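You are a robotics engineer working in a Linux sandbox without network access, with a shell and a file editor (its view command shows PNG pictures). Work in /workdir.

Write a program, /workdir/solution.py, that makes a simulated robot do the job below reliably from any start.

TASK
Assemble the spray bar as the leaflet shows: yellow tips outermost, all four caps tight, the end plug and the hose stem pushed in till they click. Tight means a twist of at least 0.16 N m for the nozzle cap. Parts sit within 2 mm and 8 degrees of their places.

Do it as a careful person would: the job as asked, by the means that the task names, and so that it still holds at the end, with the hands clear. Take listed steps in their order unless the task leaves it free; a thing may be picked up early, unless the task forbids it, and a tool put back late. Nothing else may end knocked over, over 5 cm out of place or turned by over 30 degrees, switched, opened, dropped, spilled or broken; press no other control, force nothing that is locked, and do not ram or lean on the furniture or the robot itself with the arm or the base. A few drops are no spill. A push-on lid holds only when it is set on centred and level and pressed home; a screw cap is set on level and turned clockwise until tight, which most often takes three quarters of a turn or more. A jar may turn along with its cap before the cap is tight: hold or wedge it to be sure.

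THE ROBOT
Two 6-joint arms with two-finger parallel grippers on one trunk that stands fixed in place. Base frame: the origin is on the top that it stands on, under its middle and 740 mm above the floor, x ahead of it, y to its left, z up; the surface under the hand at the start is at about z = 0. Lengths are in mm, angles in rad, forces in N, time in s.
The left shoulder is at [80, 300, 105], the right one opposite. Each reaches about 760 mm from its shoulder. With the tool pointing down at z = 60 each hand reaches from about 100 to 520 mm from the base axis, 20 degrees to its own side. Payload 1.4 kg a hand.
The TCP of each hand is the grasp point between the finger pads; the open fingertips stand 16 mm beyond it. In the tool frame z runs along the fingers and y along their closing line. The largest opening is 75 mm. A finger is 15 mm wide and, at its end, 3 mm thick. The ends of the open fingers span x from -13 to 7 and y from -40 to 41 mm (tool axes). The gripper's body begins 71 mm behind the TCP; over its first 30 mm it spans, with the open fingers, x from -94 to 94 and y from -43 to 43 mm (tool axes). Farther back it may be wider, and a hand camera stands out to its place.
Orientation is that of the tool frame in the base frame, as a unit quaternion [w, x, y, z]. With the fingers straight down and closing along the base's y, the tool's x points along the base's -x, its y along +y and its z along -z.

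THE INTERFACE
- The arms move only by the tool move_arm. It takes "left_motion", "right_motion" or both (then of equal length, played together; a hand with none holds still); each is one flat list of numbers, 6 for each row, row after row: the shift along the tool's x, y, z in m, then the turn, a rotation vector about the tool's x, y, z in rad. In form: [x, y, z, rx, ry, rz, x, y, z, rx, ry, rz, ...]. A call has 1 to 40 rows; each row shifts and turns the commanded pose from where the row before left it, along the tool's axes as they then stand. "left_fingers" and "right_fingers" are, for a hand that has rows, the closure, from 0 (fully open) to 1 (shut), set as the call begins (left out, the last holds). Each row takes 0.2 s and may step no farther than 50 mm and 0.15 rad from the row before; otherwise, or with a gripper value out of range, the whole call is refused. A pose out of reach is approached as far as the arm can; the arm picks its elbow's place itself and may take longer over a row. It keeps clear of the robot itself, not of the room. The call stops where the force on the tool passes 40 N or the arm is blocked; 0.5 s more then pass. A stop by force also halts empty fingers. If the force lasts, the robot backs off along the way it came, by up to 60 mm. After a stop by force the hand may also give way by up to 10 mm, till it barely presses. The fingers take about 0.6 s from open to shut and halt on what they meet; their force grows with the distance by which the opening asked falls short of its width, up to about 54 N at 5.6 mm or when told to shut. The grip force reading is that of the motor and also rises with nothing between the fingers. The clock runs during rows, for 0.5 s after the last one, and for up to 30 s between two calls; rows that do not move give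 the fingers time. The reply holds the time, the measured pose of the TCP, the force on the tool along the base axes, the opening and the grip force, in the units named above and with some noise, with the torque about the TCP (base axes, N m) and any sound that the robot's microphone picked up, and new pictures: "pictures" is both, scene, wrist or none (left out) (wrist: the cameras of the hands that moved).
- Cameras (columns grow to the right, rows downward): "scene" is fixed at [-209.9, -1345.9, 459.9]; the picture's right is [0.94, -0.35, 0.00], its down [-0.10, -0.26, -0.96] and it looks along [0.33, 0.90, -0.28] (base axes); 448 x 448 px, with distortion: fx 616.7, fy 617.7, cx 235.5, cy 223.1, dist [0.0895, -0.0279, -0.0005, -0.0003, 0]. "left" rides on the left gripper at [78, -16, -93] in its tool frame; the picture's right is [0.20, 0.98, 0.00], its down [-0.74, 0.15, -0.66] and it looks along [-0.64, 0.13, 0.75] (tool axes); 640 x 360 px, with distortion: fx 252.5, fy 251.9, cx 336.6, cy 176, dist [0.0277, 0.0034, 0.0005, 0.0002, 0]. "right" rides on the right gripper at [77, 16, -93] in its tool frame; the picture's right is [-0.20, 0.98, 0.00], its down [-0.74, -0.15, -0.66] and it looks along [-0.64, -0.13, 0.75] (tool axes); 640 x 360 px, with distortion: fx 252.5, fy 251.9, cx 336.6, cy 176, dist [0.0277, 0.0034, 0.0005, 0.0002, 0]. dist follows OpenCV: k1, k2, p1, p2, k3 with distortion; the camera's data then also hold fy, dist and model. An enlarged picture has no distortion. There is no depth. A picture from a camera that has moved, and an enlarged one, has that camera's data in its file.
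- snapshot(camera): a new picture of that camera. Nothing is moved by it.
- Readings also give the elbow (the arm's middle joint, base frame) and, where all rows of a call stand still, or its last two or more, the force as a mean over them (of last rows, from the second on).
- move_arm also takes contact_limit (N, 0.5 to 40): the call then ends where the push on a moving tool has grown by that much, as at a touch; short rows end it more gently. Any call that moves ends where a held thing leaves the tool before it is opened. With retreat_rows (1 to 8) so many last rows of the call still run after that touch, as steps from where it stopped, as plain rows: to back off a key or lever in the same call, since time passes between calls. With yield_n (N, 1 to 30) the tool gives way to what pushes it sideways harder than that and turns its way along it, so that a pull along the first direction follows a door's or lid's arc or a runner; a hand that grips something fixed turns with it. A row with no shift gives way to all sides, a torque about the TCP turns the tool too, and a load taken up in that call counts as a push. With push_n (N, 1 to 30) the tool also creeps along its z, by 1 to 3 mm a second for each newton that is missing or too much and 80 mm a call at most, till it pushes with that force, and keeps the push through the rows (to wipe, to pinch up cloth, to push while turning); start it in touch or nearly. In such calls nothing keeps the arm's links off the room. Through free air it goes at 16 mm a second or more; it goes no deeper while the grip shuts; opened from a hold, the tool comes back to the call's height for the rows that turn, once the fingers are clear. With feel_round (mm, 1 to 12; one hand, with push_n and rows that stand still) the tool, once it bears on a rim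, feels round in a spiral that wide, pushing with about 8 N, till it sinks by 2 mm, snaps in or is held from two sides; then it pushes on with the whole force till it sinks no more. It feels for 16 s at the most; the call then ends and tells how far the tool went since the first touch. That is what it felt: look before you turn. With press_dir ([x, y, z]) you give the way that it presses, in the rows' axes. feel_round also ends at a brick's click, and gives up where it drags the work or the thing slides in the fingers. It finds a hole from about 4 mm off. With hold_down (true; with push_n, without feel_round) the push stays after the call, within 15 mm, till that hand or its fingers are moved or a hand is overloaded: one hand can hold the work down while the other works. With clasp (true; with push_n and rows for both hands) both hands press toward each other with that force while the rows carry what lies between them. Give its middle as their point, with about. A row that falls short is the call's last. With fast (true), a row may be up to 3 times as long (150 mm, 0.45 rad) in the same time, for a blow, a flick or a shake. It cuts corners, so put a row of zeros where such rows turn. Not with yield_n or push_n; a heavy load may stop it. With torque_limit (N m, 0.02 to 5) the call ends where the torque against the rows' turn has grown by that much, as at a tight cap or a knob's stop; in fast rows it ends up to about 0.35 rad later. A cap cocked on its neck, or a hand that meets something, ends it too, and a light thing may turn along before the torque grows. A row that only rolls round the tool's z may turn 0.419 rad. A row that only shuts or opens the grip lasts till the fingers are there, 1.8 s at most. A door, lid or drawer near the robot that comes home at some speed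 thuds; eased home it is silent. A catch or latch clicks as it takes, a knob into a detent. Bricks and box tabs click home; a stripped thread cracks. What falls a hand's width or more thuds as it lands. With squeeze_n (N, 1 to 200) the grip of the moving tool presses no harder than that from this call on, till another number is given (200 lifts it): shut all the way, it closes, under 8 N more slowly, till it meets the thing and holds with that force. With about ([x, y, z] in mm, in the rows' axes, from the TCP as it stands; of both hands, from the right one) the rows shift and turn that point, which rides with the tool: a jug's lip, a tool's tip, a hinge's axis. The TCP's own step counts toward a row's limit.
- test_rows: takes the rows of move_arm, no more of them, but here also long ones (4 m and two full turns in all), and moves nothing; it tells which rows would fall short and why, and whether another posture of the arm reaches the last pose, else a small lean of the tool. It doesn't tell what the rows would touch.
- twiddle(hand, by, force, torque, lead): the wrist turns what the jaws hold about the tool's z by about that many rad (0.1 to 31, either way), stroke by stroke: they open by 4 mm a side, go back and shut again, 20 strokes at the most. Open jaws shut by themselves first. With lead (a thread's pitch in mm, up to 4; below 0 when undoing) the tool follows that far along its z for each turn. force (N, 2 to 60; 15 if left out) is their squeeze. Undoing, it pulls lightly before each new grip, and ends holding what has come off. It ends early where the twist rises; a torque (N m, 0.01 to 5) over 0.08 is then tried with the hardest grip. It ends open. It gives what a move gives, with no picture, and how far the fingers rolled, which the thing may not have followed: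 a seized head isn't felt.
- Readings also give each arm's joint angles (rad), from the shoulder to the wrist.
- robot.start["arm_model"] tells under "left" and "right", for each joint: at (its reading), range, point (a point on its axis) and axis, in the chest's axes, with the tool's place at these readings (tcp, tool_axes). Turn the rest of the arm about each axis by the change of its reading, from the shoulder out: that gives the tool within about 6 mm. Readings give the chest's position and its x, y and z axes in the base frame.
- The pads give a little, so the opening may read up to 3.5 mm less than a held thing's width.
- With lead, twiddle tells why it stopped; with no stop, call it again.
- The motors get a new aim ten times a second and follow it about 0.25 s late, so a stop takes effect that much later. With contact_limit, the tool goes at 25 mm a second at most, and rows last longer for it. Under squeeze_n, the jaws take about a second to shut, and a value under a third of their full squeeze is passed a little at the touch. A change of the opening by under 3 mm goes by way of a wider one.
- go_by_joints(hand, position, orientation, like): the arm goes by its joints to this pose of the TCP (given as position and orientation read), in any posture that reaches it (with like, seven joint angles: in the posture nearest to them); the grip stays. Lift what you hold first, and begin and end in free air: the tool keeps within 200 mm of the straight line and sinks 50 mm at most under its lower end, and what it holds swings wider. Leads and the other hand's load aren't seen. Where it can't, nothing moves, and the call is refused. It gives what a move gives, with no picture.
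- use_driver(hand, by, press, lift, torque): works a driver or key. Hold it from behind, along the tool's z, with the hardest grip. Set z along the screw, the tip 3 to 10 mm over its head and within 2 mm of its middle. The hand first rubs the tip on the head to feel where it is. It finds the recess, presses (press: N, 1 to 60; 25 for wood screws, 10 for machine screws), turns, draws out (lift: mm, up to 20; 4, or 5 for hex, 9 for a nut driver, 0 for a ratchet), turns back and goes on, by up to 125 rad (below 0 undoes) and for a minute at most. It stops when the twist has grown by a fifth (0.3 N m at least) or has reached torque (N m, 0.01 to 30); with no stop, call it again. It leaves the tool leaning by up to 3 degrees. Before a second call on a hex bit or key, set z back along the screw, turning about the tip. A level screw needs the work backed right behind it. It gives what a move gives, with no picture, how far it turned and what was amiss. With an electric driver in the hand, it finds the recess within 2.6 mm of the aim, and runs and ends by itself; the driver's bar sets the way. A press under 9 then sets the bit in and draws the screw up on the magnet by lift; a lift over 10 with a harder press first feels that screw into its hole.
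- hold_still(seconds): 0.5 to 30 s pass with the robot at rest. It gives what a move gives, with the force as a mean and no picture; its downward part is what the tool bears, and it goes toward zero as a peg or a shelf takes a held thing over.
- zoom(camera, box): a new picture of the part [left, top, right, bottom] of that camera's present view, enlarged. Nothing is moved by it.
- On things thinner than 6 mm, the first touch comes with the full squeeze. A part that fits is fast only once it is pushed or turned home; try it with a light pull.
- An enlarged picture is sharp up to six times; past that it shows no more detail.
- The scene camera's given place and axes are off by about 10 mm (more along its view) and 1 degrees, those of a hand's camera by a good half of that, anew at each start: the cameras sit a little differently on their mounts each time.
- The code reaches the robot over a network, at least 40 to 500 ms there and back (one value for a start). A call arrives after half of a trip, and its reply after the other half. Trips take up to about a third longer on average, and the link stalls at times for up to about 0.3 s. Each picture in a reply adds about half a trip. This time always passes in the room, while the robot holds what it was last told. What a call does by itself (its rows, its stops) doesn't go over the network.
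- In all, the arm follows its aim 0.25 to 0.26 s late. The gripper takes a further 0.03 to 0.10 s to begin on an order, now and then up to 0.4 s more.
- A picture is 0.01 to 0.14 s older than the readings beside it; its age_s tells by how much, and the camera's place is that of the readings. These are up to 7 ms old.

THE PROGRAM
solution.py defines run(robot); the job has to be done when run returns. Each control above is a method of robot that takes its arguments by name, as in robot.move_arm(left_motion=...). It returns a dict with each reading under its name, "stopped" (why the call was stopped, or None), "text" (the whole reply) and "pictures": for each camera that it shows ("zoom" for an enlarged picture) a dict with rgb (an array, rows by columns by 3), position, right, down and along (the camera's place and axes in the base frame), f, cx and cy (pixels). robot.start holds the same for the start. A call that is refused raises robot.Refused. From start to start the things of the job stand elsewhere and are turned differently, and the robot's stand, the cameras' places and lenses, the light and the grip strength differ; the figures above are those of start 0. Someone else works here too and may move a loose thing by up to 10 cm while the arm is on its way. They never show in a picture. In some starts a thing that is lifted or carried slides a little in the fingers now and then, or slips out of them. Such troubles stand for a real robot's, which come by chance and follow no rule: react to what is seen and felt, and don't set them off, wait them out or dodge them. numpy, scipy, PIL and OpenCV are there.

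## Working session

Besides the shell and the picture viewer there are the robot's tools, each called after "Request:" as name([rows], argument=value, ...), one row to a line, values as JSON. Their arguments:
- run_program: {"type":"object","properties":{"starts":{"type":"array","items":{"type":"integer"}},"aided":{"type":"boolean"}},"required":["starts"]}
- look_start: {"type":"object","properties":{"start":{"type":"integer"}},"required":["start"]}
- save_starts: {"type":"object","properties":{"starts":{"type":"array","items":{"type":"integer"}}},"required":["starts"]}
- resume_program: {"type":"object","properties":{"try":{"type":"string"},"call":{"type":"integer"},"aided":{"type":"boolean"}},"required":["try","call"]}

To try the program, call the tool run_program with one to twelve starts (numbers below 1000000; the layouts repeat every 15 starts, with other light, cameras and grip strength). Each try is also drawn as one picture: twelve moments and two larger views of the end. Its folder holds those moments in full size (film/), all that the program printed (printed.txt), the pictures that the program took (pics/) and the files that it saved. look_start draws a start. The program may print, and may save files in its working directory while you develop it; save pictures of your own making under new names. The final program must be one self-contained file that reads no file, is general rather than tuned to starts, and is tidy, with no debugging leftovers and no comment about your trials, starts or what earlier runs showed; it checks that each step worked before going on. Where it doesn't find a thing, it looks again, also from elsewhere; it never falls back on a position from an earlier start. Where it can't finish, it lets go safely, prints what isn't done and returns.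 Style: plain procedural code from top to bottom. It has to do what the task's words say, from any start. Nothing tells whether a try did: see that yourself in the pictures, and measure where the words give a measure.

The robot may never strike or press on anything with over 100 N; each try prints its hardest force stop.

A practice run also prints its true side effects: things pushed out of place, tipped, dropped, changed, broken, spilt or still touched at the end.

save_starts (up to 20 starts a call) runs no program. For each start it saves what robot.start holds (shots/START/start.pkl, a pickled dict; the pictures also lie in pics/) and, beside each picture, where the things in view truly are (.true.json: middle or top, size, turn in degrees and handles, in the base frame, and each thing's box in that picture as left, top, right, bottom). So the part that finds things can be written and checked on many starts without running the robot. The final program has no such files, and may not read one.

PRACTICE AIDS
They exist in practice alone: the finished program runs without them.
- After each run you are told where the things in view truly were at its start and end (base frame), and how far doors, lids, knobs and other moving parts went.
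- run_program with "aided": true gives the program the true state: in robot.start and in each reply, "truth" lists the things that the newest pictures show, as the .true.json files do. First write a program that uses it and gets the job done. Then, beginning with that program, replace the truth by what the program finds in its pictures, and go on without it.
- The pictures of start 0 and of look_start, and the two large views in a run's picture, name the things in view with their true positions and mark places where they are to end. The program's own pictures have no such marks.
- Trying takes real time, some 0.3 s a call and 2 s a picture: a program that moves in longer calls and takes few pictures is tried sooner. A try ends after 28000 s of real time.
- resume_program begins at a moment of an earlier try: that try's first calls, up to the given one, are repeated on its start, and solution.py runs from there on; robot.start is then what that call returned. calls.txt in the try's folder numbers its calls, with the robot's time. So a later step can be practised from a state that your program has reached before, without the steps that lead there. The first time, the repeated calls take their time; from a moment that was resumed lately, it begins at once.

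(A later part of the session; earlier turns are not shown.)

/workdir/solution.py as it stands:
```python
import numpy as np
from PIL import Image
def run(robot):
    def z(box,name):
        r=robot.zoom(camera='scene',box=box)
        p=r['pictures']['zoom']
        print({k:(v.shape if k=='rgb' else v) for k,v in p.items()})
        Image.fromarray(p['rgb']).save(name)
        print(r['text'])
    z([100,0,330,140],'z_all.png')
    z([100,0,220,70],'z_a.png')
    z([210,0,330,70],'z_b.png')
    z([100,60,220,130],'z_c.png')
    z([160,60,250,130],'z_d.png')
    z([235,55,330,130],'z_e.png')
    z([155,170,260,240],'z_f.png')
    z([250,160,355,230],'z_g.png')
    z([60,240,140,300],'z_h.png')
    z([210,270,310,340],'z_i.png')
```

View /tmp/a.png

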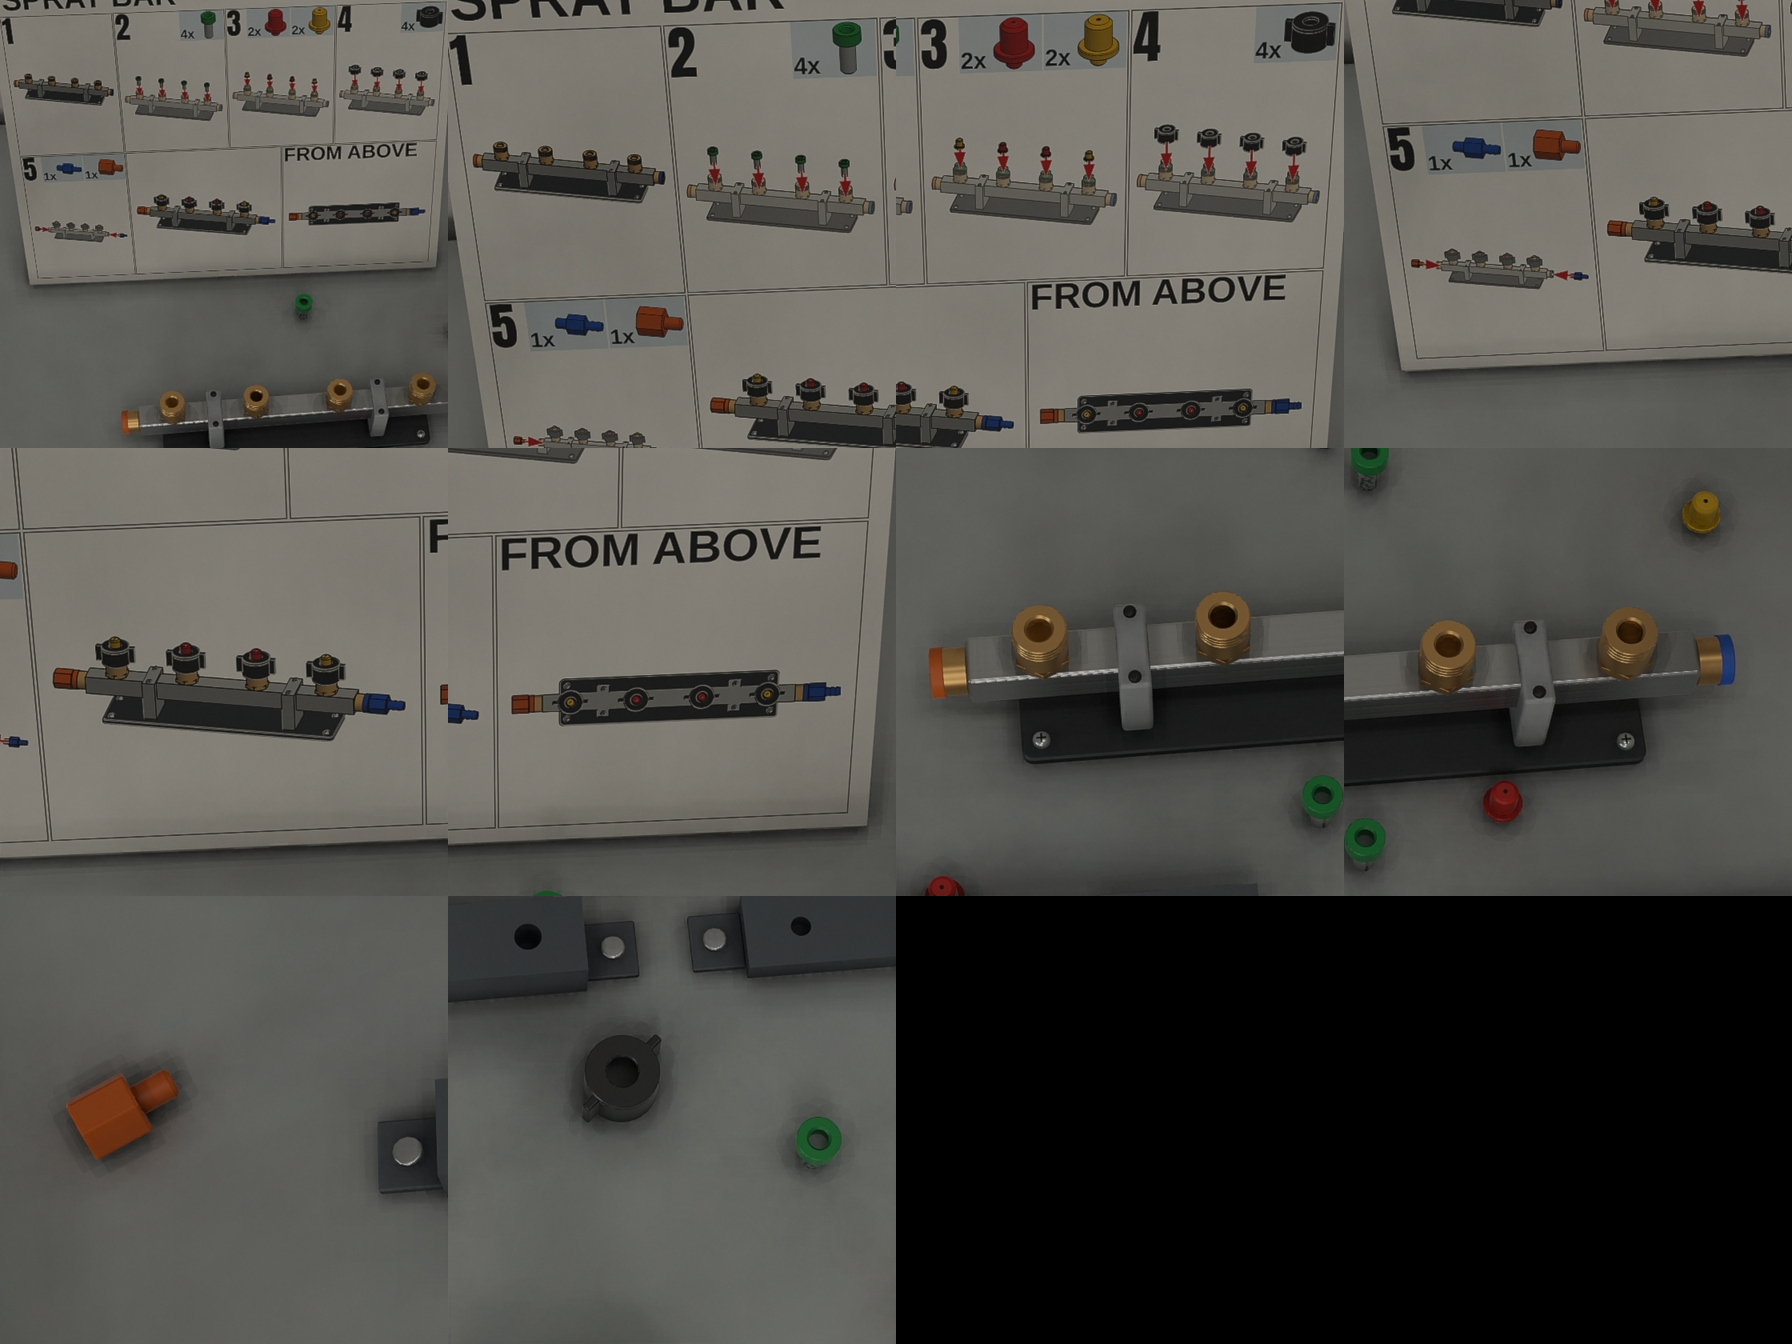

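```bash
mkdir -p /workdir/dev; cd /workdir; cat > dev/base.py <<'EOF'
import pickle, time
import numpy as np
import cv2
from scipy.spatial.transform import Rotation as Rot
np.set_printoptions(precision=2, suppress=True, linewidth=160)

def rv(v): return Rot.from_rotvec(v).as_matrix()
def vr(R): return Rot.from_matrix(R).as_rotvec()
def q2R(q): return Rot.from_quat([q[1],q[2],q[3],q[0]]).as_matrix()
def R2q(R):
    x,y,z,w=Rot.from_matrix(R).as_quat(); return [float(w),float(x),float(y),float(z)]
DOWN=np.diag([-1.,1.,-1.])
def tool(yaw,pitch=0.):
    return rv([0,0,yaw])@rv([0,-pitch,0])@DOWN
def pose(r,h): return np.array(r[h+'_position'],float), q2R(r[h+'_orientation'])
def rows_between(p0,R0,p1,R1,step=40.,turn=0.12):
    w=vr(R0.T@R1); n=max(1,int(np.ceil(np.linalg.norm(p1-p0)/step)),int(np.ceil(np.linalg.norm(w)/turn)))
    out=[];R=R0
    for i in range(n):
        out+=list(R.T@(p1-p0)/n/1000)+list(w/n); R=R@rv(w/n)
    return [float(x) for x in out]
class Log:
    def __init__(s,robot): s.r=robot; s.log=[('start',{},robot.start)]; s.start=robot.start; s.Refused=robot.Refused
    def __getattr__(s,n):
        f=getattr(s.r,n)
        def g(**k):
            r=f(**k); s.log.append((n,k,r)); return r
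        return g
    def save(s): pickle.dump(s.log,open('log.pkl','wb'))
EOF
cat dev/base.py > solution.py; cat >> solution.py <<'EOF'
def run(robot):
    robot=Log(robot)
    try: main(robot)
    finally: robot.save()
def show(tag,r,h='right'):
    p,R=pose(r,h)
    print(tag,r['time_s'],p,np.degrees(vr(R@DOWN.T)),r[h+'_force'],r[h+'_moment'],r[h+'_joint angles'],r['stopped'])
def main(robot):
    show('start',robot.start)
    for i in range(2):
        r=robot.move_arm(right_motion=[0]*6); show('zero',r)
    print(r['text'])
    r=robot.go_by_joints(hand='right',position=[330,-200,160],orientation=R2q(DOWN)); show('gbj',r)
    print(r['text'])
    r=robot.hold_still(seconds=2); show('hold',r)
    for ax in range(3):
        for s in [1]*10+[-1]*16+[1]*6:
            m=[0]*6; m[ax]=s*0.001
            r=robot.move_arm(right_motion=m); show(f'ax{ax} {s:+d}',r)
    for p in ([330,-300,160],[330,-200,160],[330,-100,160],[330,-200,160],[230,-200,160],[330,-200,160],[330,-200,220],[330,-200,160]):
        r=robot.go_by_joints(hand='right',position=p,orientation=R2q(DOWN)); show(f'gbj {p}',r)
    r=robot.test_rows(right_motion=[-0.3,0,0,0,0,0]); print(r)
    r=robot.snapshot(camera='right'); print(r.keys(), r['text'])
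    r=robot.zoom(camera='right',box=[240,100,440,200]); print(r.keys(), r['text'], r['pictures']['zoom']['rgb'].shape)
EOF
```

```text
(no output)
```

Request:
run_program(starts=[7], aided=true)

```text
start 7: the program crashed; ended at 125 s after 107 calls; force stops 0; side effects: none; picture: runs/004_start7/film.png
truly, at the start (base frame, mm): tip filter middle [463.0, -80.0, 15.0], turned -7.0 degrees; spray tip middle [430.0, -232.0, 11.0], turned 43.0 degrees; tip filter middle [274.0, -59.0, 15.0], turned -130.0 degrees; spray tip middle [248.0, 107.0, 11.0], turned 116.0 degrees; tip filter middle [127.0, -110.0, 15.0], turned -11.0 degrees; spray tip middle [293.0, -123.0, 11.0], turned -55.0 degrees; tip filter middle [122.0, 49.0, 15.0], turned -163.0 degrees; spray tip middle [61.0, -151.0, 11.0], turned 108.0 degrees; nozzle cap middle [462.0, 285.0, 11.0], turned -74.0 degrees; nozzle cap middle [163.0, -37.0, 11.0], turned 130.0 degrees; end plug middle [242.0, 258.0, 10.0], turned -88.0 degrees; hose stem middle [510.0, -279.0, 10.0], turned 162.0 degrees; spray bar leaflet middle [610.0, -17.0, 133.0], turned -92.0 degrees
truly, at the end (base frame, mm): tip filter middle [463.0, -80.0, 15.0], turned -7.0 degrees; spray tip middle [430.0, -232.0, 11.0], turned 43.0 degrees; tip filter middle [274.0, -59.0, 15.0], turned -130.0 degrees; spray tip middle [248.0, 107.0, 11.0], turned 116.0 degrees; tip filter middle [127.0, -110.0, 15.0], turned -11.0 degrees; spray tip middle [293.0, -123.0, 11.0], turned -55.0 degrees; tip filter middle [122.0, 49.0, 15.0], turned -163.0 degrees; spray tip middle [61.0, -151.0, 11.0], turned 108.0 degrees; nozzle cap middle [462.0, 285.0, 11.0], turned -74.0 degrees; nozzle cap middle [163.0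, -37.0, 11.0], turned 130.0 degrees; nozzle cap middle [281.0, -378.0, 11.0], turned -95.0 degrees; end plug middle [242.0, 258.0, 10.0], turned -88.0 degrees; hose stem middle [510.0, -279.0, 10.0], turned 162.0 degrees; spray bar leaflet middle [610.0, -17.0, 133.0], turned -92.0 degrees
05, 0.232, 0.0, 1.403, 1.503, 1.566, 0.304] None
ax2 +1 111.7 [ 330.2 -200.   164.9] [0.34 0.   0.11] [-0.2, 0.3, 1.7] [0.0, 0.04, 0.03] [0.305, 0.232, 0.0, 1.405, 1.501, 1.566, 0.304] None
ax2 +1 113.0 [ 330.1 -200.   164.5] [0.34 0.11 0.11] [1.4, -0.6, 2.2] [0.02, 0.02, 0.02] [0.305, 0.232, 0.0, 1.408, 1.501, 1.566, 0.304] None
ax2 +1 114.1 [ 330.4 -200.1  163.1] [0.34 0.11 0.11] [0.8, -0.2, 0.7] [0.0, 0.03, 0.01] [0.305, 0.232, 0.0, 1.414, 1.496, 1.566, 0.304] None
ax2 +1 115.2 [ 330.  -199.4  161. ] [0.34 0.11 0.23] [4.6, 0.4, 2.7] [-0.02, 0.07, 0.03] [0.307, 0.232, 0.0, 1.422, 1.487, 1.566, 0.305] None
ax2 +1 116.3 [ 329.9 -199.8  161. ] [0.23 0.23 0.11] [1.6, -0.6, 0.6] [0.06, 0.03, -0.01] [0.307, 0.232, 0.0, 1.422, 1.489, 1.566, 0.304] None
gbj [330, -300, 160] 117.8 [ 330.9 -299.2  159.1] [0.23 0.46 0.23] [2.0, 0.1, 0.4] [0.02, 0.0, -0.05] [0.002, 0.176, 0.0, 1.497, 1.473, 1.567, -0.002] None
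gbj [330, -200, 160] 119.1 [ 330.8 -199.4  159.6] [ 0.34 -0.34  0.11] [-6.5, -2.5, -3.0] [0.04, -0.03, 0.08] [0.307, 0.227, 0.0, 1.433, 1.473, 1.566, 0.305] None
gbj [330, -100, 160] 120.4 [332.1 -98.8 158.9] [ 0.8  -0.8  -0.11] [-4.0, -1.9, -2.6] [0.14, -0.04, 0.07] [0.564, 0.401, 0.0, 1.203, 1.517, 1.567, 0.565] None
gbj [330, -200, 160] 121.8 [ 330.5 -199.3  159.8] [ 0.23  0.23 -0.23] [5.4, 2.1, 3.2] [-0.04, 0.04, -0.06] [0.307, 0.234, 0.0, 1.426, 1.484, 1.567, 0.311] None
gbj [230, -200, 160] 123.2 [ 229.8 -199.8  160.5] [ 0.11  0.34 -0.23] [3.4, -0.2, 3.5] [-0.02, 0.05, 0.08] [0.435, -0.126, 0.0, 1.803, 1.468, 1.567, 0.438] None
gbj [330, -200, 160] 124.6 [ 330.  -199.   159.7] [ 0.46 -0.46 -0.11] [-4.8, -1.1, -3.7] [0.01, -0.05, -0.04] [0.309, 0.22, 0.0, 1.44, 1.47, 1.567, 0.311] None
Traceback (most recent call last):
  File "solution.py", line 32, in run
    try: main(robot)
         ~~~~^^^^^^^
  File "solution.py", line 50, in main
    r=robot.go_by_joints(hand='right',position=p,orientation=R2q(DOWN)); show(f'gbj {p}',r)
  File "solution.py", line 27, in g
    r=f(**k); s.log.append((n,k,r)); return r
Refused: it found no way there; nothing moved
```

```bash
cd /workdir; grep -v '^ax' runs/004_start7/printed.txt | head -50 | cut -c1-220; grep '^ax' runs/004_start7/printed.txt | sed 's/\[0\.[0-9]*, 0\.[0-9]*, 0.0.*//' | awk '{print}' | cut -d']' -f1,3 
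```

```text
start 0.0 [ 398.6 -296.7  116.4] [0.23 1.95 0.  ] [-0.4, 0.3, 0.1] [-0.01, -0.01, 0.01] [0.007, 0.466, 0.0, 1.288, 1.421, 1.567, 0.007] None
zero 0.9 [ 398.7 -296.4  116.4] [0.23 1.95 0.  ] [0.8, 1.1, 0.2] [-0.02, -0.01, 0.01] [0.007, 0.466, 0.0, 1.288, 1.421, 1.567, 0.007] None
zero 2.1 [ 398.7 -296.4  116.4] [0.23 1.95 0.  ] [-0.4, 0.6, 0.4] [0.0, 0.02, 0.0] [0.007, 0.466, 0.0, 1.288, 1.421, 1.567, 0.007] None
time_s: 2.1
left_position: [396.8, 296.5, 108.4]
left_orientation: [-0.013, 0.0, 1.0, -0.002]
left_force: [0.4, -0.7, 0.7]
left_mean force: [-0.02, -0.28, -0.04]
left_moment: [0.0, 0.03, 0.03]
left_width: 74.9
left_finger_force: 0.0
left_joint angles: [0.007, 0.45, 0.0, 1.342, 1.375, 1.567, 0.007]
left_elbow: [194.4, 295.5, 342.3]
right_position: [398.7, -296.4, 116.4]
right_orientation: [-0.017, 0.0, 1.0, 0.002]
right_force: [-0.4, 0.6, 0.4]
right_mean force: [0.15, -0.28, 0.06]
right_moment: [0.0, 0.02, 0.0]
right_width: 75.2
right_finger_force: 0.1
right_joint angles: [0.007, 0.466, 0.0, 1.288, 1.421, 1.567, 0.007]
right_elbow: [201.1, -297.5, 339.2]
right joints allow a turn about the tool's z of: [2.094, -2.094]
chest position: [0.0, 0.0, 104.9]
chest axes: [[1.0, 0.0, 0.0], [0.0, 1.0, 0.0], [0.0, 0.0, 1.0]]
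gbj 3.5 [ 331.7 -198.7  160. ] [ 0.34 -0.11  0.23] [5.7, 1.1, 3.9] [-0.04, 0.05, 0.1] [0.307, 0.236, 0.0, 1.422, 1.48, 1.566, 0.305] None
time_s: 3.5
left_position: [396.8, 296.9, 108.6]
left_orientation: [-0.012, -0.001, 1.0, -0.002]
left_force: [3.5, -0.3, 1.1]
left_moment: [0.03, 0.02, -0.02]
left_width: 74.9
left_finger_force: 0.1
left_joint angles: [0.007, 0.449, 0.0, 1.342, 1.374, 1.567, 0.007]
left_elbow: [194.4, 295.5, 342.3]
right_position: [331.7, -198.7, 160.0]
right_orientation: [0.001, -0.002, 1.0, 0.003]
right_force: [5.7, 1.1, 3.9]
right_moment: [-0.04, 0.05, 0.1]
right_width: 75.2
right_finger_force: 0.0
right_joint angles: [0.307, 0.236, 0.0, 1.422, 1.48, 1.566, 0.305]
right_elbow: [137.8, -276.2, 363.4]
chest position: [0.0, 0.0, 104.9]
chest axes: [[1.0, 0.0, 0.0], [0.0, 1.0, 0.0], [0.0, 0.0, 1.0]]
hold 6.5 [ 330.8 -199.   159.4] [0.23 0.23 0.23] [1.2, 1.1, 0.4] [0.02, 0.01, 0.0] [0.307, 0.236, 0.0, 1.424, 1.484, 1.564, 0.304] None
gbj [330, -300, 160] 117.8 [ 330.9 -299.2  159.1] [0.23 0.46 0.23] [2.0, 0.1, 0.4] [0.02, 0.0, -0.05] [0.002, 0.176, 0.0, 1.497, 1.473, 1.567, -0.002] None
gbj [330, -200, 160] 119.1 [ 330.8 -199.4  159.6] [ 0.34 -0.34  0.11] [-6.5, -2.5, -3.0] [0.04, -0.03, 0.08] [0.307, 0.227, 0.0, 1.433, 1.473, 1.566, 0.305] None
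gbj [330, -100, 160] 120.4 [332.1 -98.8 158.9] [ 0.8  -0.8  -0.11] [-4.0, -1.9, -2.6] [0.14, -0.04, 0.07] [0.564, 0.401, 0.0, 1.203, 1.517, 1.567, 0.565] None
gbj [330, -200, 160] 121.8 [ 330.5 -199.3  159.8] [ 0.23  0.23 -0.23] [5.4, 2.1, 3.2] [-0.04, 0.04, -0.06] [0.307, 0.234, 0.0, 1.426, 1.484, 1.567, 0.311] None
ax0 +1 7.6 [ 330.1 -198.9  159.5] [2.5, 1.4, 0.4
ax0 +1 8.7 [ 329.1 -199.7  159.8] [2.0, 0.6, 1.3
ax0 +1 9.8 [ 327.4 -199.9  159.2] [0.9, 1.2, 1.9
ax0 +1 10.9 [ 327.  -199.4  159.6] [1.8, 0.7, 1.1
ax0 +1 12.0 [ 324.7 -199.7  158.8] [-3.4, -3.0, -3.1
ax0 +1 13.1 [ 324.4 -199.8  159. ] [0.9, 0.8, 1.2
ax0 +1 14.3 [ 323.8 -200.1  159.4] [1.7, 0.9, 0.9
ax0 +1 15.4 [ 322.7 -200.1  158.8] [3.2, 0.4, 1.7
ax0 +1 16.5 [ 322.  -200.4  159. ] [1.1, -0.5, 0.5
ax0 +1 17.7 [ 320.6 -200.7  158.9] [2.7, 0.3, 3.2
ax0 -1 18.8 [ 320.2 -200.6  158.7] [-0.5, -0.8, -1.1
ax0 -1 19.9 [ 320.8 -200.4  159.3] [-1.9, -1.0, -1.2
ax0 -1 21.0 [ 321.9 -200.   160.3] [-2.0, -1.5, -0.9
ax0 -1 22.2 [ 323.3 -200.3  160.3] [-2.3, -0.8, -0.5
ax0 -1 23.4 [ 323.6 -200.6  160.2] [-5.6, -2.2, -3.8
ax0 -1 24.5 [ 324.7 -200.   159.4] [-2.2, 0.7, -1.7
ax0 -1 25.7 [ 326.  -199.5  159.6] [-2.0, -0.4, -2.8
ax0 -1 26.9 [ 327.1 -199.3  159.5] [-1.9, -1.0, -1.8
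ax0 -1 28.0 [ 328.5 -199.6  159.7] [-2.1, 0.1, -1.2
ax0 -1 29.1 [ 330.1 -198.9  159.8] [-1.6, -0.4, -1.8
ax0 -1 30.3 [ 330.6 -198.7  160.1] [-0.8, -0.9, -1.2
ax0 -1 31.4 [ 331.1 -198.6  160.2] [-2.6, -1.8, -2.3
ax0 -1 32.6 [ 332.7 -198.6  160.1] [-3.4, -1.6, -2.0
ax0 -1 33.7 [ 334.3 -198.3  159.8] [-4.1, -1.4, -1.0
ax0 -1 34.8 [ 334.8 -198.9  159.9] [-2.9, 0.7, -0.6
ax0 -1 36.0 [ 335.4 -198.6  159.8] [-1.8, -0.4, -0.2
ax0 +1 37.1 [ 335.  -198.5  161. ] [-2.1, -0.5, -0.8
ax0 +1 38.2 [ 335.  -198.3  161.1] [0.2, 0.3, -0.4
ax0 +1 39.4 [ 334.5 -198.6  160.7] [0.2, 1.1, 1.1
ax0 +1 40.5 [ 332.2 -199.   159.5] [1.8, 0.5, 1.9
ax0 +1 41.7 [ 331.6 -199.8  159.7] [1.6, 1.0, 1.0
ax0 +1 42.9 [ 330.6 -198.6  159.8] [3.4, 1.0, 0.6
ax1 +1 44.1 [ 330.6 -198.4  159.7] [2.1, 0.3, 1.3
ax1 +1 45.3 [ 330.6 -198.5  159.7] [1.6, -0.5, 1.2
ax1 +1 46.5 [ 330.3 -197.8  159.7] [1.4, 0.3, -0.2
ax1 +1 47.6 [ 329.7 -197.   158.6] [2.0, -0.3, 0.5
ax1 +1 48.8 [ 329.5 -196.6  158.6] [-0.1, -0.3, -0.5
ax1 +1 50.0 [ 329.2 -195.4  158.5] [-0.8, -0.9, -0.6
ax1 +1 51.1 [ 329.1 -194.2  158.9] [-1.4, -0.3, -1.3
ax1 +1 52.3 [ 329.  -193.1  159.1] [-1.2, 0.0, -0.6
ax1 +1 53.4 [ 329.4 -191.6  159.9] [-1.4, -0.8, -1.0
ax1 +1 54.5 [ 329.7 -190.6  159.9] [-1.8, -0.8, -0.9
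ax1 -1 55.6 [ 329.9 -191.   160. ] [-0.8, 0.5, -1.5
ax1 -1 56.8 [ 330.1 -191.2  160.1] [-0.7, 1.1, -1.0
ax1 -1 57.9 [ 330.4 -191.9  160.3] [0.8, -0.8, 0.5
ax1 -1 59.2 [ 330.5 -192.2  160.3] 
ax1 -1 60.3 [ 330.7 -193.3  160.2] [0.8, 0.9, 0.5
ax1 -1 61.4 [ 330.8 -194.8  159.7] [1.7, 0.9, 0.6
ax1 -1 62.5 [ 331.1 -195.9  159.9] [1.1, 0.5, 0.6
ax1 -1 63.6 [ 329.8 -196.3  158.9] [-2.8, -0.1, -2.0
ax1 -1 64.7 [ 330.3 -197.8  159.2] [1.8, 1.1, 1.1
ax1 -1 65.8 [ 330.1 -198.6  159.2] [1.7, 1.8, 0.2
ax1 -1 67.0 [ 330.3 -199.   159.1] [1.7, 1.2, 1.2
ax1 -1 68.1 [ 330.5 -200.7  159.3] [1.7, 0.8, 1.1
ax1 -1 69.3 [ 330.5 -202.2  159.2] [1.8, 0.2, 0.6
ax1 -1 70.4 [ 329.8 -202.7  158.1] [2.8, 1.3, 2.3
ax1 -1 71.6 [ 329.7 -203.8  158.3] [-0.6, 0.3, -0.8
ax1 -1 72.7 [ 330.5 -204.3  158.7] [5.0, 1.7, 2.8
ax1 +1 73.8 [ 329.4 -203.2  158.5] [-4.4, -2.0, -3.4
ax1 +1 75.0 [ 329.9 -203.5  158.6] [1.2, 0.4, 1.4
ax1 +1 76.2 [ 329.6 -203.   158.5] [-2.2, -0.5, -1.5
ax1 +1 77.4 [ 329.8 -202.3  158.2] [1.0, -1.0, -0.1
ax1 +1 78.5 [ 329.8 -201.3  158.8] [-1.2, -0.5, -0.8
ax1 +1 79.6 [ 330.  -199.9  159.4] [-1.4, -1.7, -1.2
ax2 +1 80.7 [ 330.7 -200.1  159. ] [-0.3, 0.2, 2.1
ax2 +1 81.9 [ 330.3 -200.2  159.1] [1.4, -0.5, 0.6
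ax2 +1 83.0 [ 329.3 -200.2  156.7] [2.3, 0.7, 1.1
ax2 +1 84.2 [ 330.  -200.2  156.6] [1.9, 0.3, -1.4
ax2 +1 85.4 [ 330.  -200.2  155.6] [1.8, -0.2, 0.4
ax2 +1 86.5 [ 329.3 -199.9  153.7] [-2.3, -2.2, -2.7
ax2 +1 87.7 [ 330.6 -200.   153. ] [2.5, 0.0, 0.6
ax2 +1 88.9 [ 330.6 -199.5  152.1] [0.3, -1.0, 0.9
ax2 +1 90.0 [ 330.8 -200.4  151.2] [0.8, 0.4, 0.5
ax2 +1 91.2 [ 330.2 -200.   150.1] [1.0, 0.8, 0.7
ax2 -1 92.3 [ 329.8 -200.1  150.2] [0.8, -0.2, 0.3
ax2 -1 93.5 [ 329.8 -200.1  150.3] [-1.0, 0.2, 0.1
ax2 -1 94.7 [ 329.9 -200.1  151. ] [-0.4, 0.5, -0.6
ax2 -1 95.8 [ 329.9 -199.9  151.8] [-0.3, 0.8, -1.5
ax2 -1 96.9 [ 330.3 -200.   152.7] [-0.6, -0.2, -1.6
ax2 -1 98.1 [ 330.4 -199.9  154.2] [-1.4, -0.3, -1.9
ax2 -1 99.2 [ 330.6 -199.8  156. ] [-1.5, -0.7, -0.2
ax2 -1 100.3 [ 330.4 -200.6  156.4] [0.2, 0.3, 0.1
ax2 -1 101.5 [ 330.6 -200.1  157.6] [-0.8, 0.0, -0.1
ax2 -1 102.6 [ 330.  -200.5  158.8] [0.0, 0.2, -0.3
ax2 -1 103.7 [ 330.2 -200.   159.8] [-1.7, -0.1, -0.4
ax2 -1 104.9 [ 330.6 -200.   161.1] [-0.2, -0.8, -1.1
ax2 -1 106.0 [ 330.2 -200.   161.9] [-2.9, -0.4, -2.5
ax2 -1 107.2 [ 331.  -200.1  163.7] [2.0, 0.6, 1.2
ax2 -1 108.3 [ 329.8 -200.2  164.2] [-0.9, -0.3, -0.7
ax2 -1 109.4 [ 330.2 -199.7  165.4] [-5.8, -2.8, -3.1
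ax2 +1 110.5 [ 330.2 -200.   165.5] [-0.1, 0.0, 1.2
ax2 +1 111.7 [ 330.2 -200.   164.9] [-0.2, 0.3, 1.7
ax2 +1 113.0 [ 330.1 -200.   164.5] [1.4, -0.6, 2.2
ax2 +1 114.1 [ 330.4 -200.1  163.1] [0.8, -0.2, 0.7
ax2 +1 115.2 [ 330.  -199.4  161. ] [4.6, 0.4, 2.7
ax2 +1 116.3 [ 329.9 -199.8  161. ] [1.6, -0.6, 0.6
```

```bash
cd /workdir; cat >> dev/base.py <<'EOF'

class Arm:
    """joint order: yaw, shoulder, elbow, wrist pitch, wrist yaw, roll"""
    def __init__(s,start,h):
        m=start['arm_model'][h]; k=[0,1,3,4,5,6]
        s.h=h; s.at=np.array(m['at'])[k]; s.rng=np.array(m['range'])[k]
        s.pt=np.array(m['point'])[k]+[0,0,105.]; s.ax=np.array(m['axis'])[k]; s.ax/=np.linalg.norm(s.ax,axis=1)[:,None]
        s.tcp=np.array(m['tcp'])+[0,0,105.]; s.R=Rot.from_matrix(np.array(m['tool_axes']).T).as_matrix()
    def fk(s,q,jac=False):
        R=np.eye(3); t=np.zeros(3); A=[];P=[]
        for i in range(6):
            A.append(R@s.ax[i]); P.append(R@s.pt[i]+t)
            Q=cv2.Rodrigues(s.ax[i]*(q[i]-s.at[i]))[0]
            t=t+R@(s.pt[i]-Q@s.pt[i]); R=R@Q
        p=R@s.tcp+t
        if jac: return p,R@s.R,np.array(A),np.array(P)
        return p,R@s.R
    def ik(s,p,R,q=None):
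        q=np.array(s.at if q is None else q,float)
        for i in range(60):
            a,B,A,P=s.fk(q,True)
            e=np.r_[p-a,200*vr(R@B.T)]
            if np.abs(e).max()<0.01: break
            J=np.vstack([np.cross(A,a-P).T,200*A.T])
            d=np.linalg.solve(J.T@J+4*np.eye(6),J.T@e); d*=min(1,0.4/np.abs(d).max())
            q=q+d
        return q,np.abs(e).max()<0.1 and bool(np.all(q>s.rng[:,0]) and np.all(q<s.rng[:,1]))
def joints(r,h): return np.array(r[h+'_joint angles'])[[0,1,3,4,5,6]]
EOF
cat > /tmp/t.py <<'EOF'
exec(open('dev/base.py').read())
L=pickle.load(open('runs/004_start7/log.pkl','rb'))
a=Arm(L[0][2],'right'); b=Arm(L[0][2],'left')
for n,k,r in L[::12]:
    p,R=a.fk(joints(r,'right')); p2,R2=pose(r,'right'); print(p-p2,np.degrees(vr(R@R2.T)))
print(list(L[1][2].keys()))
for arm in (a,b):
  print(arm.h,arm.rng)
  for q in ([0,0,0,0,np.pi/2,0],[0,0,np.pi/2,np.pi/2,np.pi/2,0],[0.3,0,np.pi/2,np.pi/2,np.pi/2,0],[0,0,np.pi/2,np.pi/2,np.pi/2+.3,0],[0,0,np.pi/2,np.pi/2,np.pi/2,0.3]):
    p,R,A,P=arm.fk(q,True); print(q,p,np.degrees(vr(R@DOWN.T))); 
    if q[2]==0 or q==[0,0,np.pi/2,np.pi/2,np.pi/2,0]: print(P,A)
EOF
python3 /tmp/t.py
```

```text
[-0.16 -0.06  0.14] [-0.03 -0.03 -0.01]
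[-0.12 -0.01 -0.17] [ 0.01  0.06 -0.06]
[ 0.18  0.01 -0.12] [-0.14 -0.   -0.  ]
[-0.39 -0.4  -0.27] [-0.1   0.14 -0.  ]
[ 0.26 -0.33  0.17] [-0.06 -0.11 -0.12]
[ 0.06 -0.12  0.08] [-0.13  0.02 -0.  ]
[ 0.29 -0.11 -0.31] [-0.03 -0.08 -0.06]
[ 0.21 -0.31 -0.41] [-0.03  0.04 -0.06]
[ 0.32 -0.24  0.32] [-0.02 -0.12 -0.06]
['stopped', 'text', 'time_s', 'left_position', 'left_orientation', 'left_force', 'left_mean force', 'left_moment', 'left_width', 'left_finger_force', 'left_joint angles', 'left_elbow', 'right_position', 'right_orientation', 'right_force', 'right_mean force', 'right_moment', 'right_width', 'right_finger_force', 'right_joint angles', 'right_elbow', "right joints allow a turn about the tool's z of", 'chest position', 'chest axes', 'truth', 'pictures']
right [[-2.58  3.02]
 [-1.54  2.06]
 [ 0.03  3.05]
 [-1.54  1.54]
 [ 0.03  3.11]
 [-2.06  2.06]]
[0, 0, 0, 0, 1.5707963267948966, 0] [  64.   -300.04  854.37] [  0.01 180.     0.  ]
[[  60.   -300.     64.1 ]
 [  80.   -299.94  105.  ]
 [  79.96 -299.96  369.08]
 [  20.03 -299.99  614.06]
 [ -19.48 -299.94  688.08]
 [  19.96 -299.99  723.32]] [[ 0.  0.  1.]
 [ 0.  1.  0.]
 [ 0.  1.  0.]
 [ 0.  1. -0.]
 [ 1. -0.  0.]
 [-0. -0.  1.]]
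[0, 0, 1.5707963267948966, 1.5707963267948966, 1.5707963267948966, 0] [ 280.97 -300.06  188.71] [-0. -0. -0.]
[[  60.   -300.     64.1 ]
 [  80.   -299.94  105.  ]
 [  79.96 -299.96  369.08]
 [ 324.94 -300.02  429.02]
 [ 364.44 -299.97  355.  ]
 [ 325.   -300.01  319.76]] [[ 0.  0.  1.]
 [ 0.  1.  0.]
 [ 0.  1.  0.]
 [ 0.  1.  0.]
 [-1.  0. -0.]
 [ 0. -0. -1.]]
[0.3, 0, 1.5707963267948966, 1.5707963267948966, 1.5707963267948966, 0] [ 271.12 -234.75  188.71] [-0.   -0.   17.19]
[0, 0, 1.5707963267948966, 1.5707963267948966, 1.8707963267948966, 0] [ 280.97 -349.19  196.16] [-17.19  -0.    -0.  ]
[0, 0, 1.5707963267948966, 1.5707963267948966, 1.5707963267948966, 0.3] [ 282.93 -287.04  188.71] [ -0.    -0.   -17.19]
left [[-2.58  3.02]
 [-1.54  2.06]
 [ 0.03  3.05]
 [-1.54  1.54]
 [ 0.03  3.11]
 [-2.06  2.06]]
[0, 0, 0, 0, 1.5707963267948966, 0] [ 63.95 300.07 854.36] [  0.01 179.99  -0.01]
[[ 60.   300.    64.1 ]
 [ 80.   299.94 105.  ]
 [ 80.   299.97 369.06]
 [ 19.96 299.99 614.06]
 [-19.54 300.06 688.08]
 [ 19.97 300.   723.4 ]] [[ 0.  0. -1.]
 [ 0.  1.  0.]
 [ 0.  1. -0.]
 [ 0.  1. -0.]
 [-1.  0. -0.]
 [ 0. -0. -1.]]
[0, 0, 1.5707963267948966, 1.5707963267948966, 1.5707963267948966, 0] [281.01 300.06 188.8 ] [ 0.   -0.01 -0.  ]
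[[ 60.   300.    64.1 ]
 [ 80.   299.94 105.  ]
 [ 80.   299.97 369.06]
 [325.   299.98 429.1 ]
 [364.5  300.04 355.09]
 [324.99 299.99 319.77]] [[ 0.  0. -1.]
 [ 0.  1.  0.]
 [ 0.  1. -0.]
 [ 0.  1. -0.]
 [ 1. -0.  0.]
 [-0. -0.  1.]]
[0.3, 0, 1.5707963267948966, 1.5707963267948966, 1.5707963267948966, 0] [271.16 234.75 188.8 ] [  0.    -0.01 -17.19]
[0, 0, 1.5707963267948966, 1.5707963267948966, 1.8707963267948966, 0] [281.01 349.2  196.23] [17.19 -0.01  0.  ]
[0, 0, 1.5707963267948966, 1.5707963267948966, 1.5707963267948966, 0.3] [282.96 287.06 188.8 ] [ 0.   -0.01 17.19]
```

```bash
cd /workdir; python3 - <<'EOF'
s=open('dev/base.py').read()
s=s[:s.index('class Arm:')]
s+='''
SIDE={'left':1,'right':-1}
QLO=np.array([-2.583,-1.536,0.035,-1.536,0.035,-2.059]); QHI=np.array([2.583,2.059,3.054,1.536,3.107,2.059])
def Rx(a): c,s=np.cos(a),np.sin(a); return np.array([[1,0,0],[0,c,-s],[0,s,c]])
def Ry(a): c,s=np.cos(a),np.sin(a); return np.array([[c,0,s],[0,1,0],[-s,0,c]])
def Rz(a): c,s=np.cos(a),np.sin(a); return np.array([[c,-s,0],[s,c,0],[0,0,1]])
def fk(h,q):
    A=Rz(q[0]); t=q[1]+q[2]+q[3]
    w=np.array([20.,0,0])+Ry(q[1])@[0,0,264.07]+Ry(q[1]+q[2])@[-60,0,245.]+Ry(t)@[0,0,74.]
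    R=A@Ry(t)@Rx(q[4]-np.pi/2)@Rz(q[5])
    return np.array([60,300.*SIDE[h],105])+A@w+R@[44,0,166.3],R
def ik(h,p,R):
    w=p-R@[44,0,166.3]-[60,300.*SIDE[h],105]
    q0=np.arctan2(w[1],w[0]); M=Rz(-q0)@R
    t=np.arctan2(M[0,2],M[2,2])%(2*np.pi); b=-np.arcsin(np.clip(M[1,2],-1,1)); c=np.arctan2(M[1,0],M[1,1])
    r=np.hypot(w[0],w[1])-20-74*np.sin(t); z=w[2]-74*np.cos(t)
    l1,l2=264.07,np.hypot(60,245); k=(r*r+z*z-l1*l1-l2*l2)/(2*l1*l2)
    if abs(k)>1: return None
    e=np.arccos(k); q1=np.arctan2(r,z)-np.arctan2(l2*np.sin(e),l1+l2*k); q2=e+np.arctan2(60,245)
    q=np.array([q0,q1,q2,t-q1-q2,b+np.pi/2,c])
    return q if np.all(q>QLO) and np.all(q<QHI) else None
def joints(r,h):
    q=np.array(r[h+'_joint angles'])[[0,1,3,4,5,6]]
    if h=='left': q=np.array([-q[0],q[1],q[2],q[3],np.pi-q[4],-q[5]])
    return q
def rows_path(poses):
    out=[]
    for (p0,R0),(p1,R1) in zip(poses[:-1],poses[1:]):
        out+=list(R0.T@(p1-p0)/1000)+list(vr(R0.T@R1))
    return [float(x) for x in out]
def jpath(h,q0,q1,n=None):
    m=n or 1
    while True:
        P=[fk(h,q0+(q1-q0)*i/m) for i in range(m+1)]
        r=np.array(rows_path(P)).reshape(-1,6)
        if n or (np.linalg.norm(r[:,:3],axis=1).max()<0.045 and np.linalg.norm(r[:,3:],axis=1).max()<0.14): return P
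        m+=1
CAMT={'left':(np.array([78,-16,-93.]),np.array([[0.20,0.98,0],[-0.74,0.15,-0.66],[-0.64,0.13,0.75]])),'right':(np.array([77,16,-93.]),np.array([[-0.20,0.98,0],[-0.74,-0.15,-0.66],[-0.64,-0.13,0.75]]))}
'''
open('dev/base.py','w').write(s)
EOF
cat > /tmp/t.py <<'EOF'
exec(open('dev/base.py').read())
L=pickle.load(open('runs/004_start7/log.pkl','rb'))
for n,k,r in L[::30]:
  for h in SIDE:
    p,R=fk(h,joints(r,h)); p2,R2=pose(r,h); print(p-p2,np.degrees(vr(R@R2.T)),(ik(h,p2,R2)-joints(r,h))*1000)
for h in SIDE:
    pic=L[0][2]['pictures'][h]; p,R=pose(L[0][2],h)
    print(h,R.T@(pic['position']-p),np.round(np.array([pic['right'],pic['down'],pic['along']])@R,3).tolist())
h='right'
for q in ([0,-0.1,1.3,1.53,np.pi/2+0.6,1.57],[0,-0.1,1.3,1.53,np.pi/2-0.6,1.57],[0,-0.1,1.5,1.53,np.pi/2-0.6,1.57],[0,-0.1,1.5,1.53,np.pi/2+0.6,-1.57],[0,-0.3,1.6,1.53,np.pi/2-0.6,1.8],[0,-0.3,1.6,1.53,np.pi/2+0.6,-1.8]):
    p,R=fk(h,np.array(q)); c,M=CAMT[h]; print(q,p,'cam',p+R@c,'right',R@M[0],'along',R@M[2])
EOF
python3 /tmp/t.py
```

```text
[ 0.15 -0.1  -0.04] [ 0.02 -0.03  0.  ] [ 0.41 -0.07  0.07  0.56  0.37  0.47]
[-0.13  0.01  0.18] [-0.03 -0.03 -0.  ] [-0.21  1.12 -0.81  0.25 -0.43 -0.28]
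[0.25 0.1  0.06] [ 0.02 -0.03  0.  ] [-0.11 -0.5   1.09 -0.03  0.39 -0.06]
[ 0.02 -0.31  0.45] [-0.12 -0.05  0.06] [-0.33  0.2   1.72 -1.63 -2.24  0.68]
[0.25 0.1  0.06] [ 0.02 -0.03  0.  ] [-0.11 -0.5   1.09 -0.03  0.39 -0.06]
[ 0.09 -0.06  0.13] [-0.12  0.02 -0.  ] [-0.74 -1.31  2.09 -1.8  -1.96 -0.77]
[0.25 0.1  0.06] [ 0.02 -0.03  0.  ] [-0.11 -0.5   1.09 -0.03  0.39 -0.06]
[-0.07 -0.19  0.07] [-0.07 -0.06 -0.06] [-0.17  1.17 -0.99  0.52 -1.53 -1.17]
left [ 78.48 -16.18 -94.23] [[0.205, 0.979, 0.0], [-0.737, 0.155, -0.658], [-0.644, 0.135, 0.753]]
right [ 77.14  15.87 -91.17] [[-0.202, 0.979, 0.001], [-0.738, -0.152, -0.658], [-0.644, -0.133, 0.753]]
[0, -0.1, 1.3, 1.53, 2.1707963267948966, 1.57] [ 354.67 -357.59  296.06] cam [ 355.97 -241.51  332.93] right [ 0.85 -0.16  0.5 ] along [-0.02 -0.95 -0.29]
[0, -0.1, 1.3, 1.53, 0.9707963267948966, 1.57] [ 334.79 -169.79  341.6 ] cam [ 301.29 -158.74  458.17] right [ 0.94 -0.16  0.29] along [ 0.27 -0.1  -0.95]
[0, -0.1, 1.5, 1.53, 0.9707963267948966, 1.57] [ 323.99 -169.79  286.26] cam [ 314.32 -158.74  407.17] right [ 0.98 -0.16  0.1 ] along [ 0.08 -0.1  -0.99]
[0, -0.1, 1.5, 1.53, 2.1707963267948966, -1.57] [ 323.99 -430.21  286.26] cam [ 283.04 -441.24  400.43] right [-0.93  0.17 -0.32] along [ 0.33  0.1  -0.93]
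[0, -0.3, 1.6, 1.53, 0.9707963267948966, 1.8] [ 288.85 -170.73  305.64] cam [ 284.45 -164.36  427.19] right [ 0.94 -0.34  0.05] along [ 0.03 -0.07 -0.99]
[0, -0.3, 1.6, 1.53, 2.1707963267948966, -1.8] [ 288.85 -429.27  305.64] cam [ 253.53 -441.64  421.54] right [-0.96 -0.02 -0.29] along [ 0.28  0.12 -0.95]
```

```bash
cd /workdir; cat dev/base.py > solution.py; cat >> solution.py <<'EOF'
def run(robot):
    robot=Log(robot)
    try: main(robot)
    finally: robot.save()
def mirror(q): return np.array([-q[0],q[1],q[2],q[3],np.pi-q[4],-q[5]])
def main(robot):
    Q={h:joints(robot.start,h) for h in SIDE}
    def go(goal,pic='wrist'):
        n=max(len(jpath(h,Q[h],goal[h]))-1 for h in goal)
        k={h+'_motion':rows_path(jpath(h,Q[h],goal[h],n))+[0.]*12 for h in goal}
        r=robot.move_arm(pictures=pic,**k)
        for h in goal:
            Q[h]=goal[h]; p,R=fk(h,Q[h]); a,B=pose(r,h)
            print(h,r['time_s'],p,a-p,np.degrees(vr(B@R.T)),r['stopped'])
        return r
    up=np.array([0,0.1,1.3,1.45,np.pi/2,0])
    go({'left':up,'right':up},'none')
    A=np.linspace(-1.7,1.0,8)
    for i in range(8):
        q=np.array([A[i],-0.1,1.6,1.48,np.pi/2-0.6,1.7]); l=q.copy(); l[0]=A[7-i]
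        go({'right':q,'left':mirror(l)})
    go({'left':up+[0.3,0,0,0,0,0],'right':up},'none')
    def at(p,yaw,pitch,z=None):
        q=ik('right',np.array(p,float),tool(yaw,pitch))
        if q is None: print('no ik',p,yaw,pitch); return
        go({'right':q})
        if z: robot.zoom(camera='right',box=z)
    at([360,-150,150],0,0.1,[240,40,440,240])
    at([360,-80,130],0,0.1,[240,40,440,240])
    at([360,-80,130],1.2,0.1,[240,40,440,240])
    at([360,-80,130],-0.8,0.1,[240,40,440,240])
    at([360,-150,130],0,0.5,[240,40,440,240])
    at([430,-232,70],0,0.1,[240,40,440,240])
    at([480,-279,70],0,0.3,[240,40,440,240])
    at([300,-378,120],0,0.0)
    at([281,-378,60],0,0.0,[240,40,440,240])
    at([281,-378,60],1.2,0.0,[240,40,440,240])
    at([200,-200,120],0.6,0.0)
    at([163,-37,70],1.2,0.0,[240,40,440,240])
    at([274,-59,90],0.6,0.0,[240,40,440,240])
EOF
```

```text
(no output)
```

Request:
run_program(starts=[7], aided=true)

```text
start 7: the program ran to its end; ended at 73 s after 34 calls; force stops 0; side effects: none; picture: runs/005_start7/film.png
truly, at the start (base frame, mm): tip filter middle [463.0, -80.0, 15.0], turned -7.0 degrees; spray tip middle [430.0, -232.0, 11.0], turned 43.0 degrees; tip filter middle [274.0, -59.0, 15.0], turned -130.0 degrees; spray tip middle [248.0, 107.0, 11.0], turned 116.0 degrees; tip filter middle [127.0, -110.0, 15.0], turned -11.0 degrees; spray tip middle [293.0, -123.0, 11.0], turned -55.0 degrees; tip filter middle [122.0, 49.0, 15.0], turned -163.0 degrees; spray tip middle [61.0, -151.0, 11.0], turned 108.0 degrees; nozzle cap middle [462.0, 285.0, 11.0], turned -74.0 degrees; nozzle cap middle [163.0, -37.0, 11.0], turned 130.0 degrees; end plug middle [242.0, 258.0, 10.0], turned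 -88.0 degrees; hose stem middle [510.0, -279.0, 10.0], turned 162.0 degrees; spray bar leaflet middle [610.0, -17.0, 133.0], turned -92.0 degrees
truly, at the end (base frame, mm): spray tip middle [430.0, -232.0, 11.0], turned 43.0 degrees; tip filter middle [274.0, -59.0, 15.0], turned -130.0 degrees; spray tip middle [248.0, 107.0, 11.0], turned 116.0 degrees; tip filter middle [127.0, -110.0, 15.0], turned -11.0 degrees; spray tip middle [293.0, -123.0, 11.0], turned -55.0 degrees; tip filter middle [122.0, 49.0, 15.0], turned -163.0 degrees; spray tip middle [61.0, -151.0, 11.0], turned 108.0 degrees; nozzle cap middle [462.0, 285.0, 11.0], turned -74.0 degrees; nozzle cap middle [163.0, -37.0, 11.0], turned 130.0 degrees; nozzle cap middle [281.0, -378.0, 11.0], turned -95.0 degrees; nozzle cap middle [510.0, -412.0, 11.0], turned 69.0 degrees; end plug middle [242.0, 258.0, 10.0], turned -88.0 degrees; hose stem middle [510.0, -279.0, 10.0], turned 162.0 degrees; spray bar leaflet middle [610.0, -17.0, 133.0], turned -92.0 degrees
[364.54 300.   225.71] [-0.84 -0.7  -1.11] [-0.11  0.16 -0.02] None
right 1.8 [ 364.54 -300.    225.71] [0.86 1.7  0.19] [ 0.1  -0.31  0.13] None
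right 8.1 [ 154.12 -583.89  261.66] [-0.22 -0.81 -0.66] [-0.19  0.12  0.3 ] None
left 8.1 [ 96.24   3.12 261.66] [ 1.16 -0.52 -1.46] [ 0.35 -0.33  0.05] None
right 10.4 [ 254.01 -527.63  261.66] [-1.21  2.03  0.04] [-0.02  0.22  0.07] None
left 10.4 [205.27  38.56 261.66] [-0.27  0.14 -1.76] [ 0.16 -0.01  0.02] None
right 12.8 [ 325.39 -437.91  261.66] [-4.59 -0.79 -1.66] [-0.05  0.25 -0.59] None
left 12.8 [292.96 112.42 261.66] [-0.46 -0.82 -3.06] [ 0.44 -0.26  0.06] None
right 15.2 [ 357.78 -327.93  261.66] [-2.68 -0.97 -0.66] [ 0.07 -0.1  -0.27] None
left 15.2 [346.41 213.85 261.66] [-1.51  0.55 -2.16] [0.55 0.09 0.39] None
right 17.5 [ 346.41 -213.85  261.66] [-2.51 -0.05 -1.26] [ 0.18 -0.09 -0.37] None
left 17.5 [357.78 327.93 261.66] [ 1.12  1.87 -1.86] [0.4  0.2  0.15] None
right 19.8 [ 292.96 -112.42  261.66] [-1.06  1.02 -0.56] [ 0.08 -0.18 -0.19] None
left 19.8 [325.39 437.91 261.66] [ 0.41  0.99 -1.56] [ 0.25  0.04 -0.2 ] None
right 22.2 [205.27 -38.56 261.66] [ 0.13  1.36 -0.56] [ 0.29 -0.35 -0.23] None
left 22.2 [254.01 527.63 261.66] [ 0.59  0.27 -0.06] [ 0.22  0.09 -0.  ] None
right 24.5 [ 96.24  -3.12 261.66] [ 2.36  0.62 -2.06] [-0.15  0.19 -0.43] None
left 24.5 [154.12 583.89 261.66] [-0.42 -0.29 -0.06] [0.08 0.2  0.03] None
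left 30.7 [350.94 390.   225.71] [-1.84  0.   -0.51] [-0.25  0.03  0.33] None
right 30.7 [ 364.54 -300.    225.71] [ 0.16  1.1  -1.41] [ 0.26  0.16 -0.19] None
right 33.0 [ 360. -150.  150.] [ 1.6 -0.5  1.1] [ 0.34 -0.23  0.02] None
right 35.5 [360. -80. 130.] [ 0.4 -0.9 -0.3] [ 0.35 -0.   -0.1 ] None
right 39.5 [360. -80. 130.] [-0.4 -1.8 -1.7] [-0.35  0.08 -0.3 ] None
right 44.7 [360. -80. 130.] [-0.6  1.5 -1.8] [ 0.14 -0.05  0.37] None
right 48.3 [ 360. -150.  130.] [-0.7  0.3 -0.7] [ 0.2   0.41 -0.3 ] None
right 51.1 [ 430. -232.   70.] [ 0.5 -0.9  1.2] [-0.1  -0.58 -0.35] None
right 53.9 [ 480. -279.   70.] [-1.1  0.  -1.9] [-0.1   0.28 -0.13] None
right 57.1 [ 300. -378.  120.] [ 0.2  1.9 -1.7] [-0.23  0.23 -0.11] None
right 59.0 [ 281. -378.   60.] [0.4 1.  0.5] [-0.23  0.46 -0.11] None
right 63.0 [ 281. -378.   60.] [ 1.  -0.2 -0.3] [ 0.06 -0.09 -0.52] None
right 66.2 [ 200. -200.  120.] [ 1.7  0.1 -1.1] [ 0.14 -0.08  0.06] None
right 68.7 [163. -37.  70.] [-0.8 -1.2  0.7] [-0.06  0.09 -0.26] None
right 71.9 [274. -59.  90.] [ 1.   1.2 -0.1] [ 0.21 -0.29  0.54] None
```

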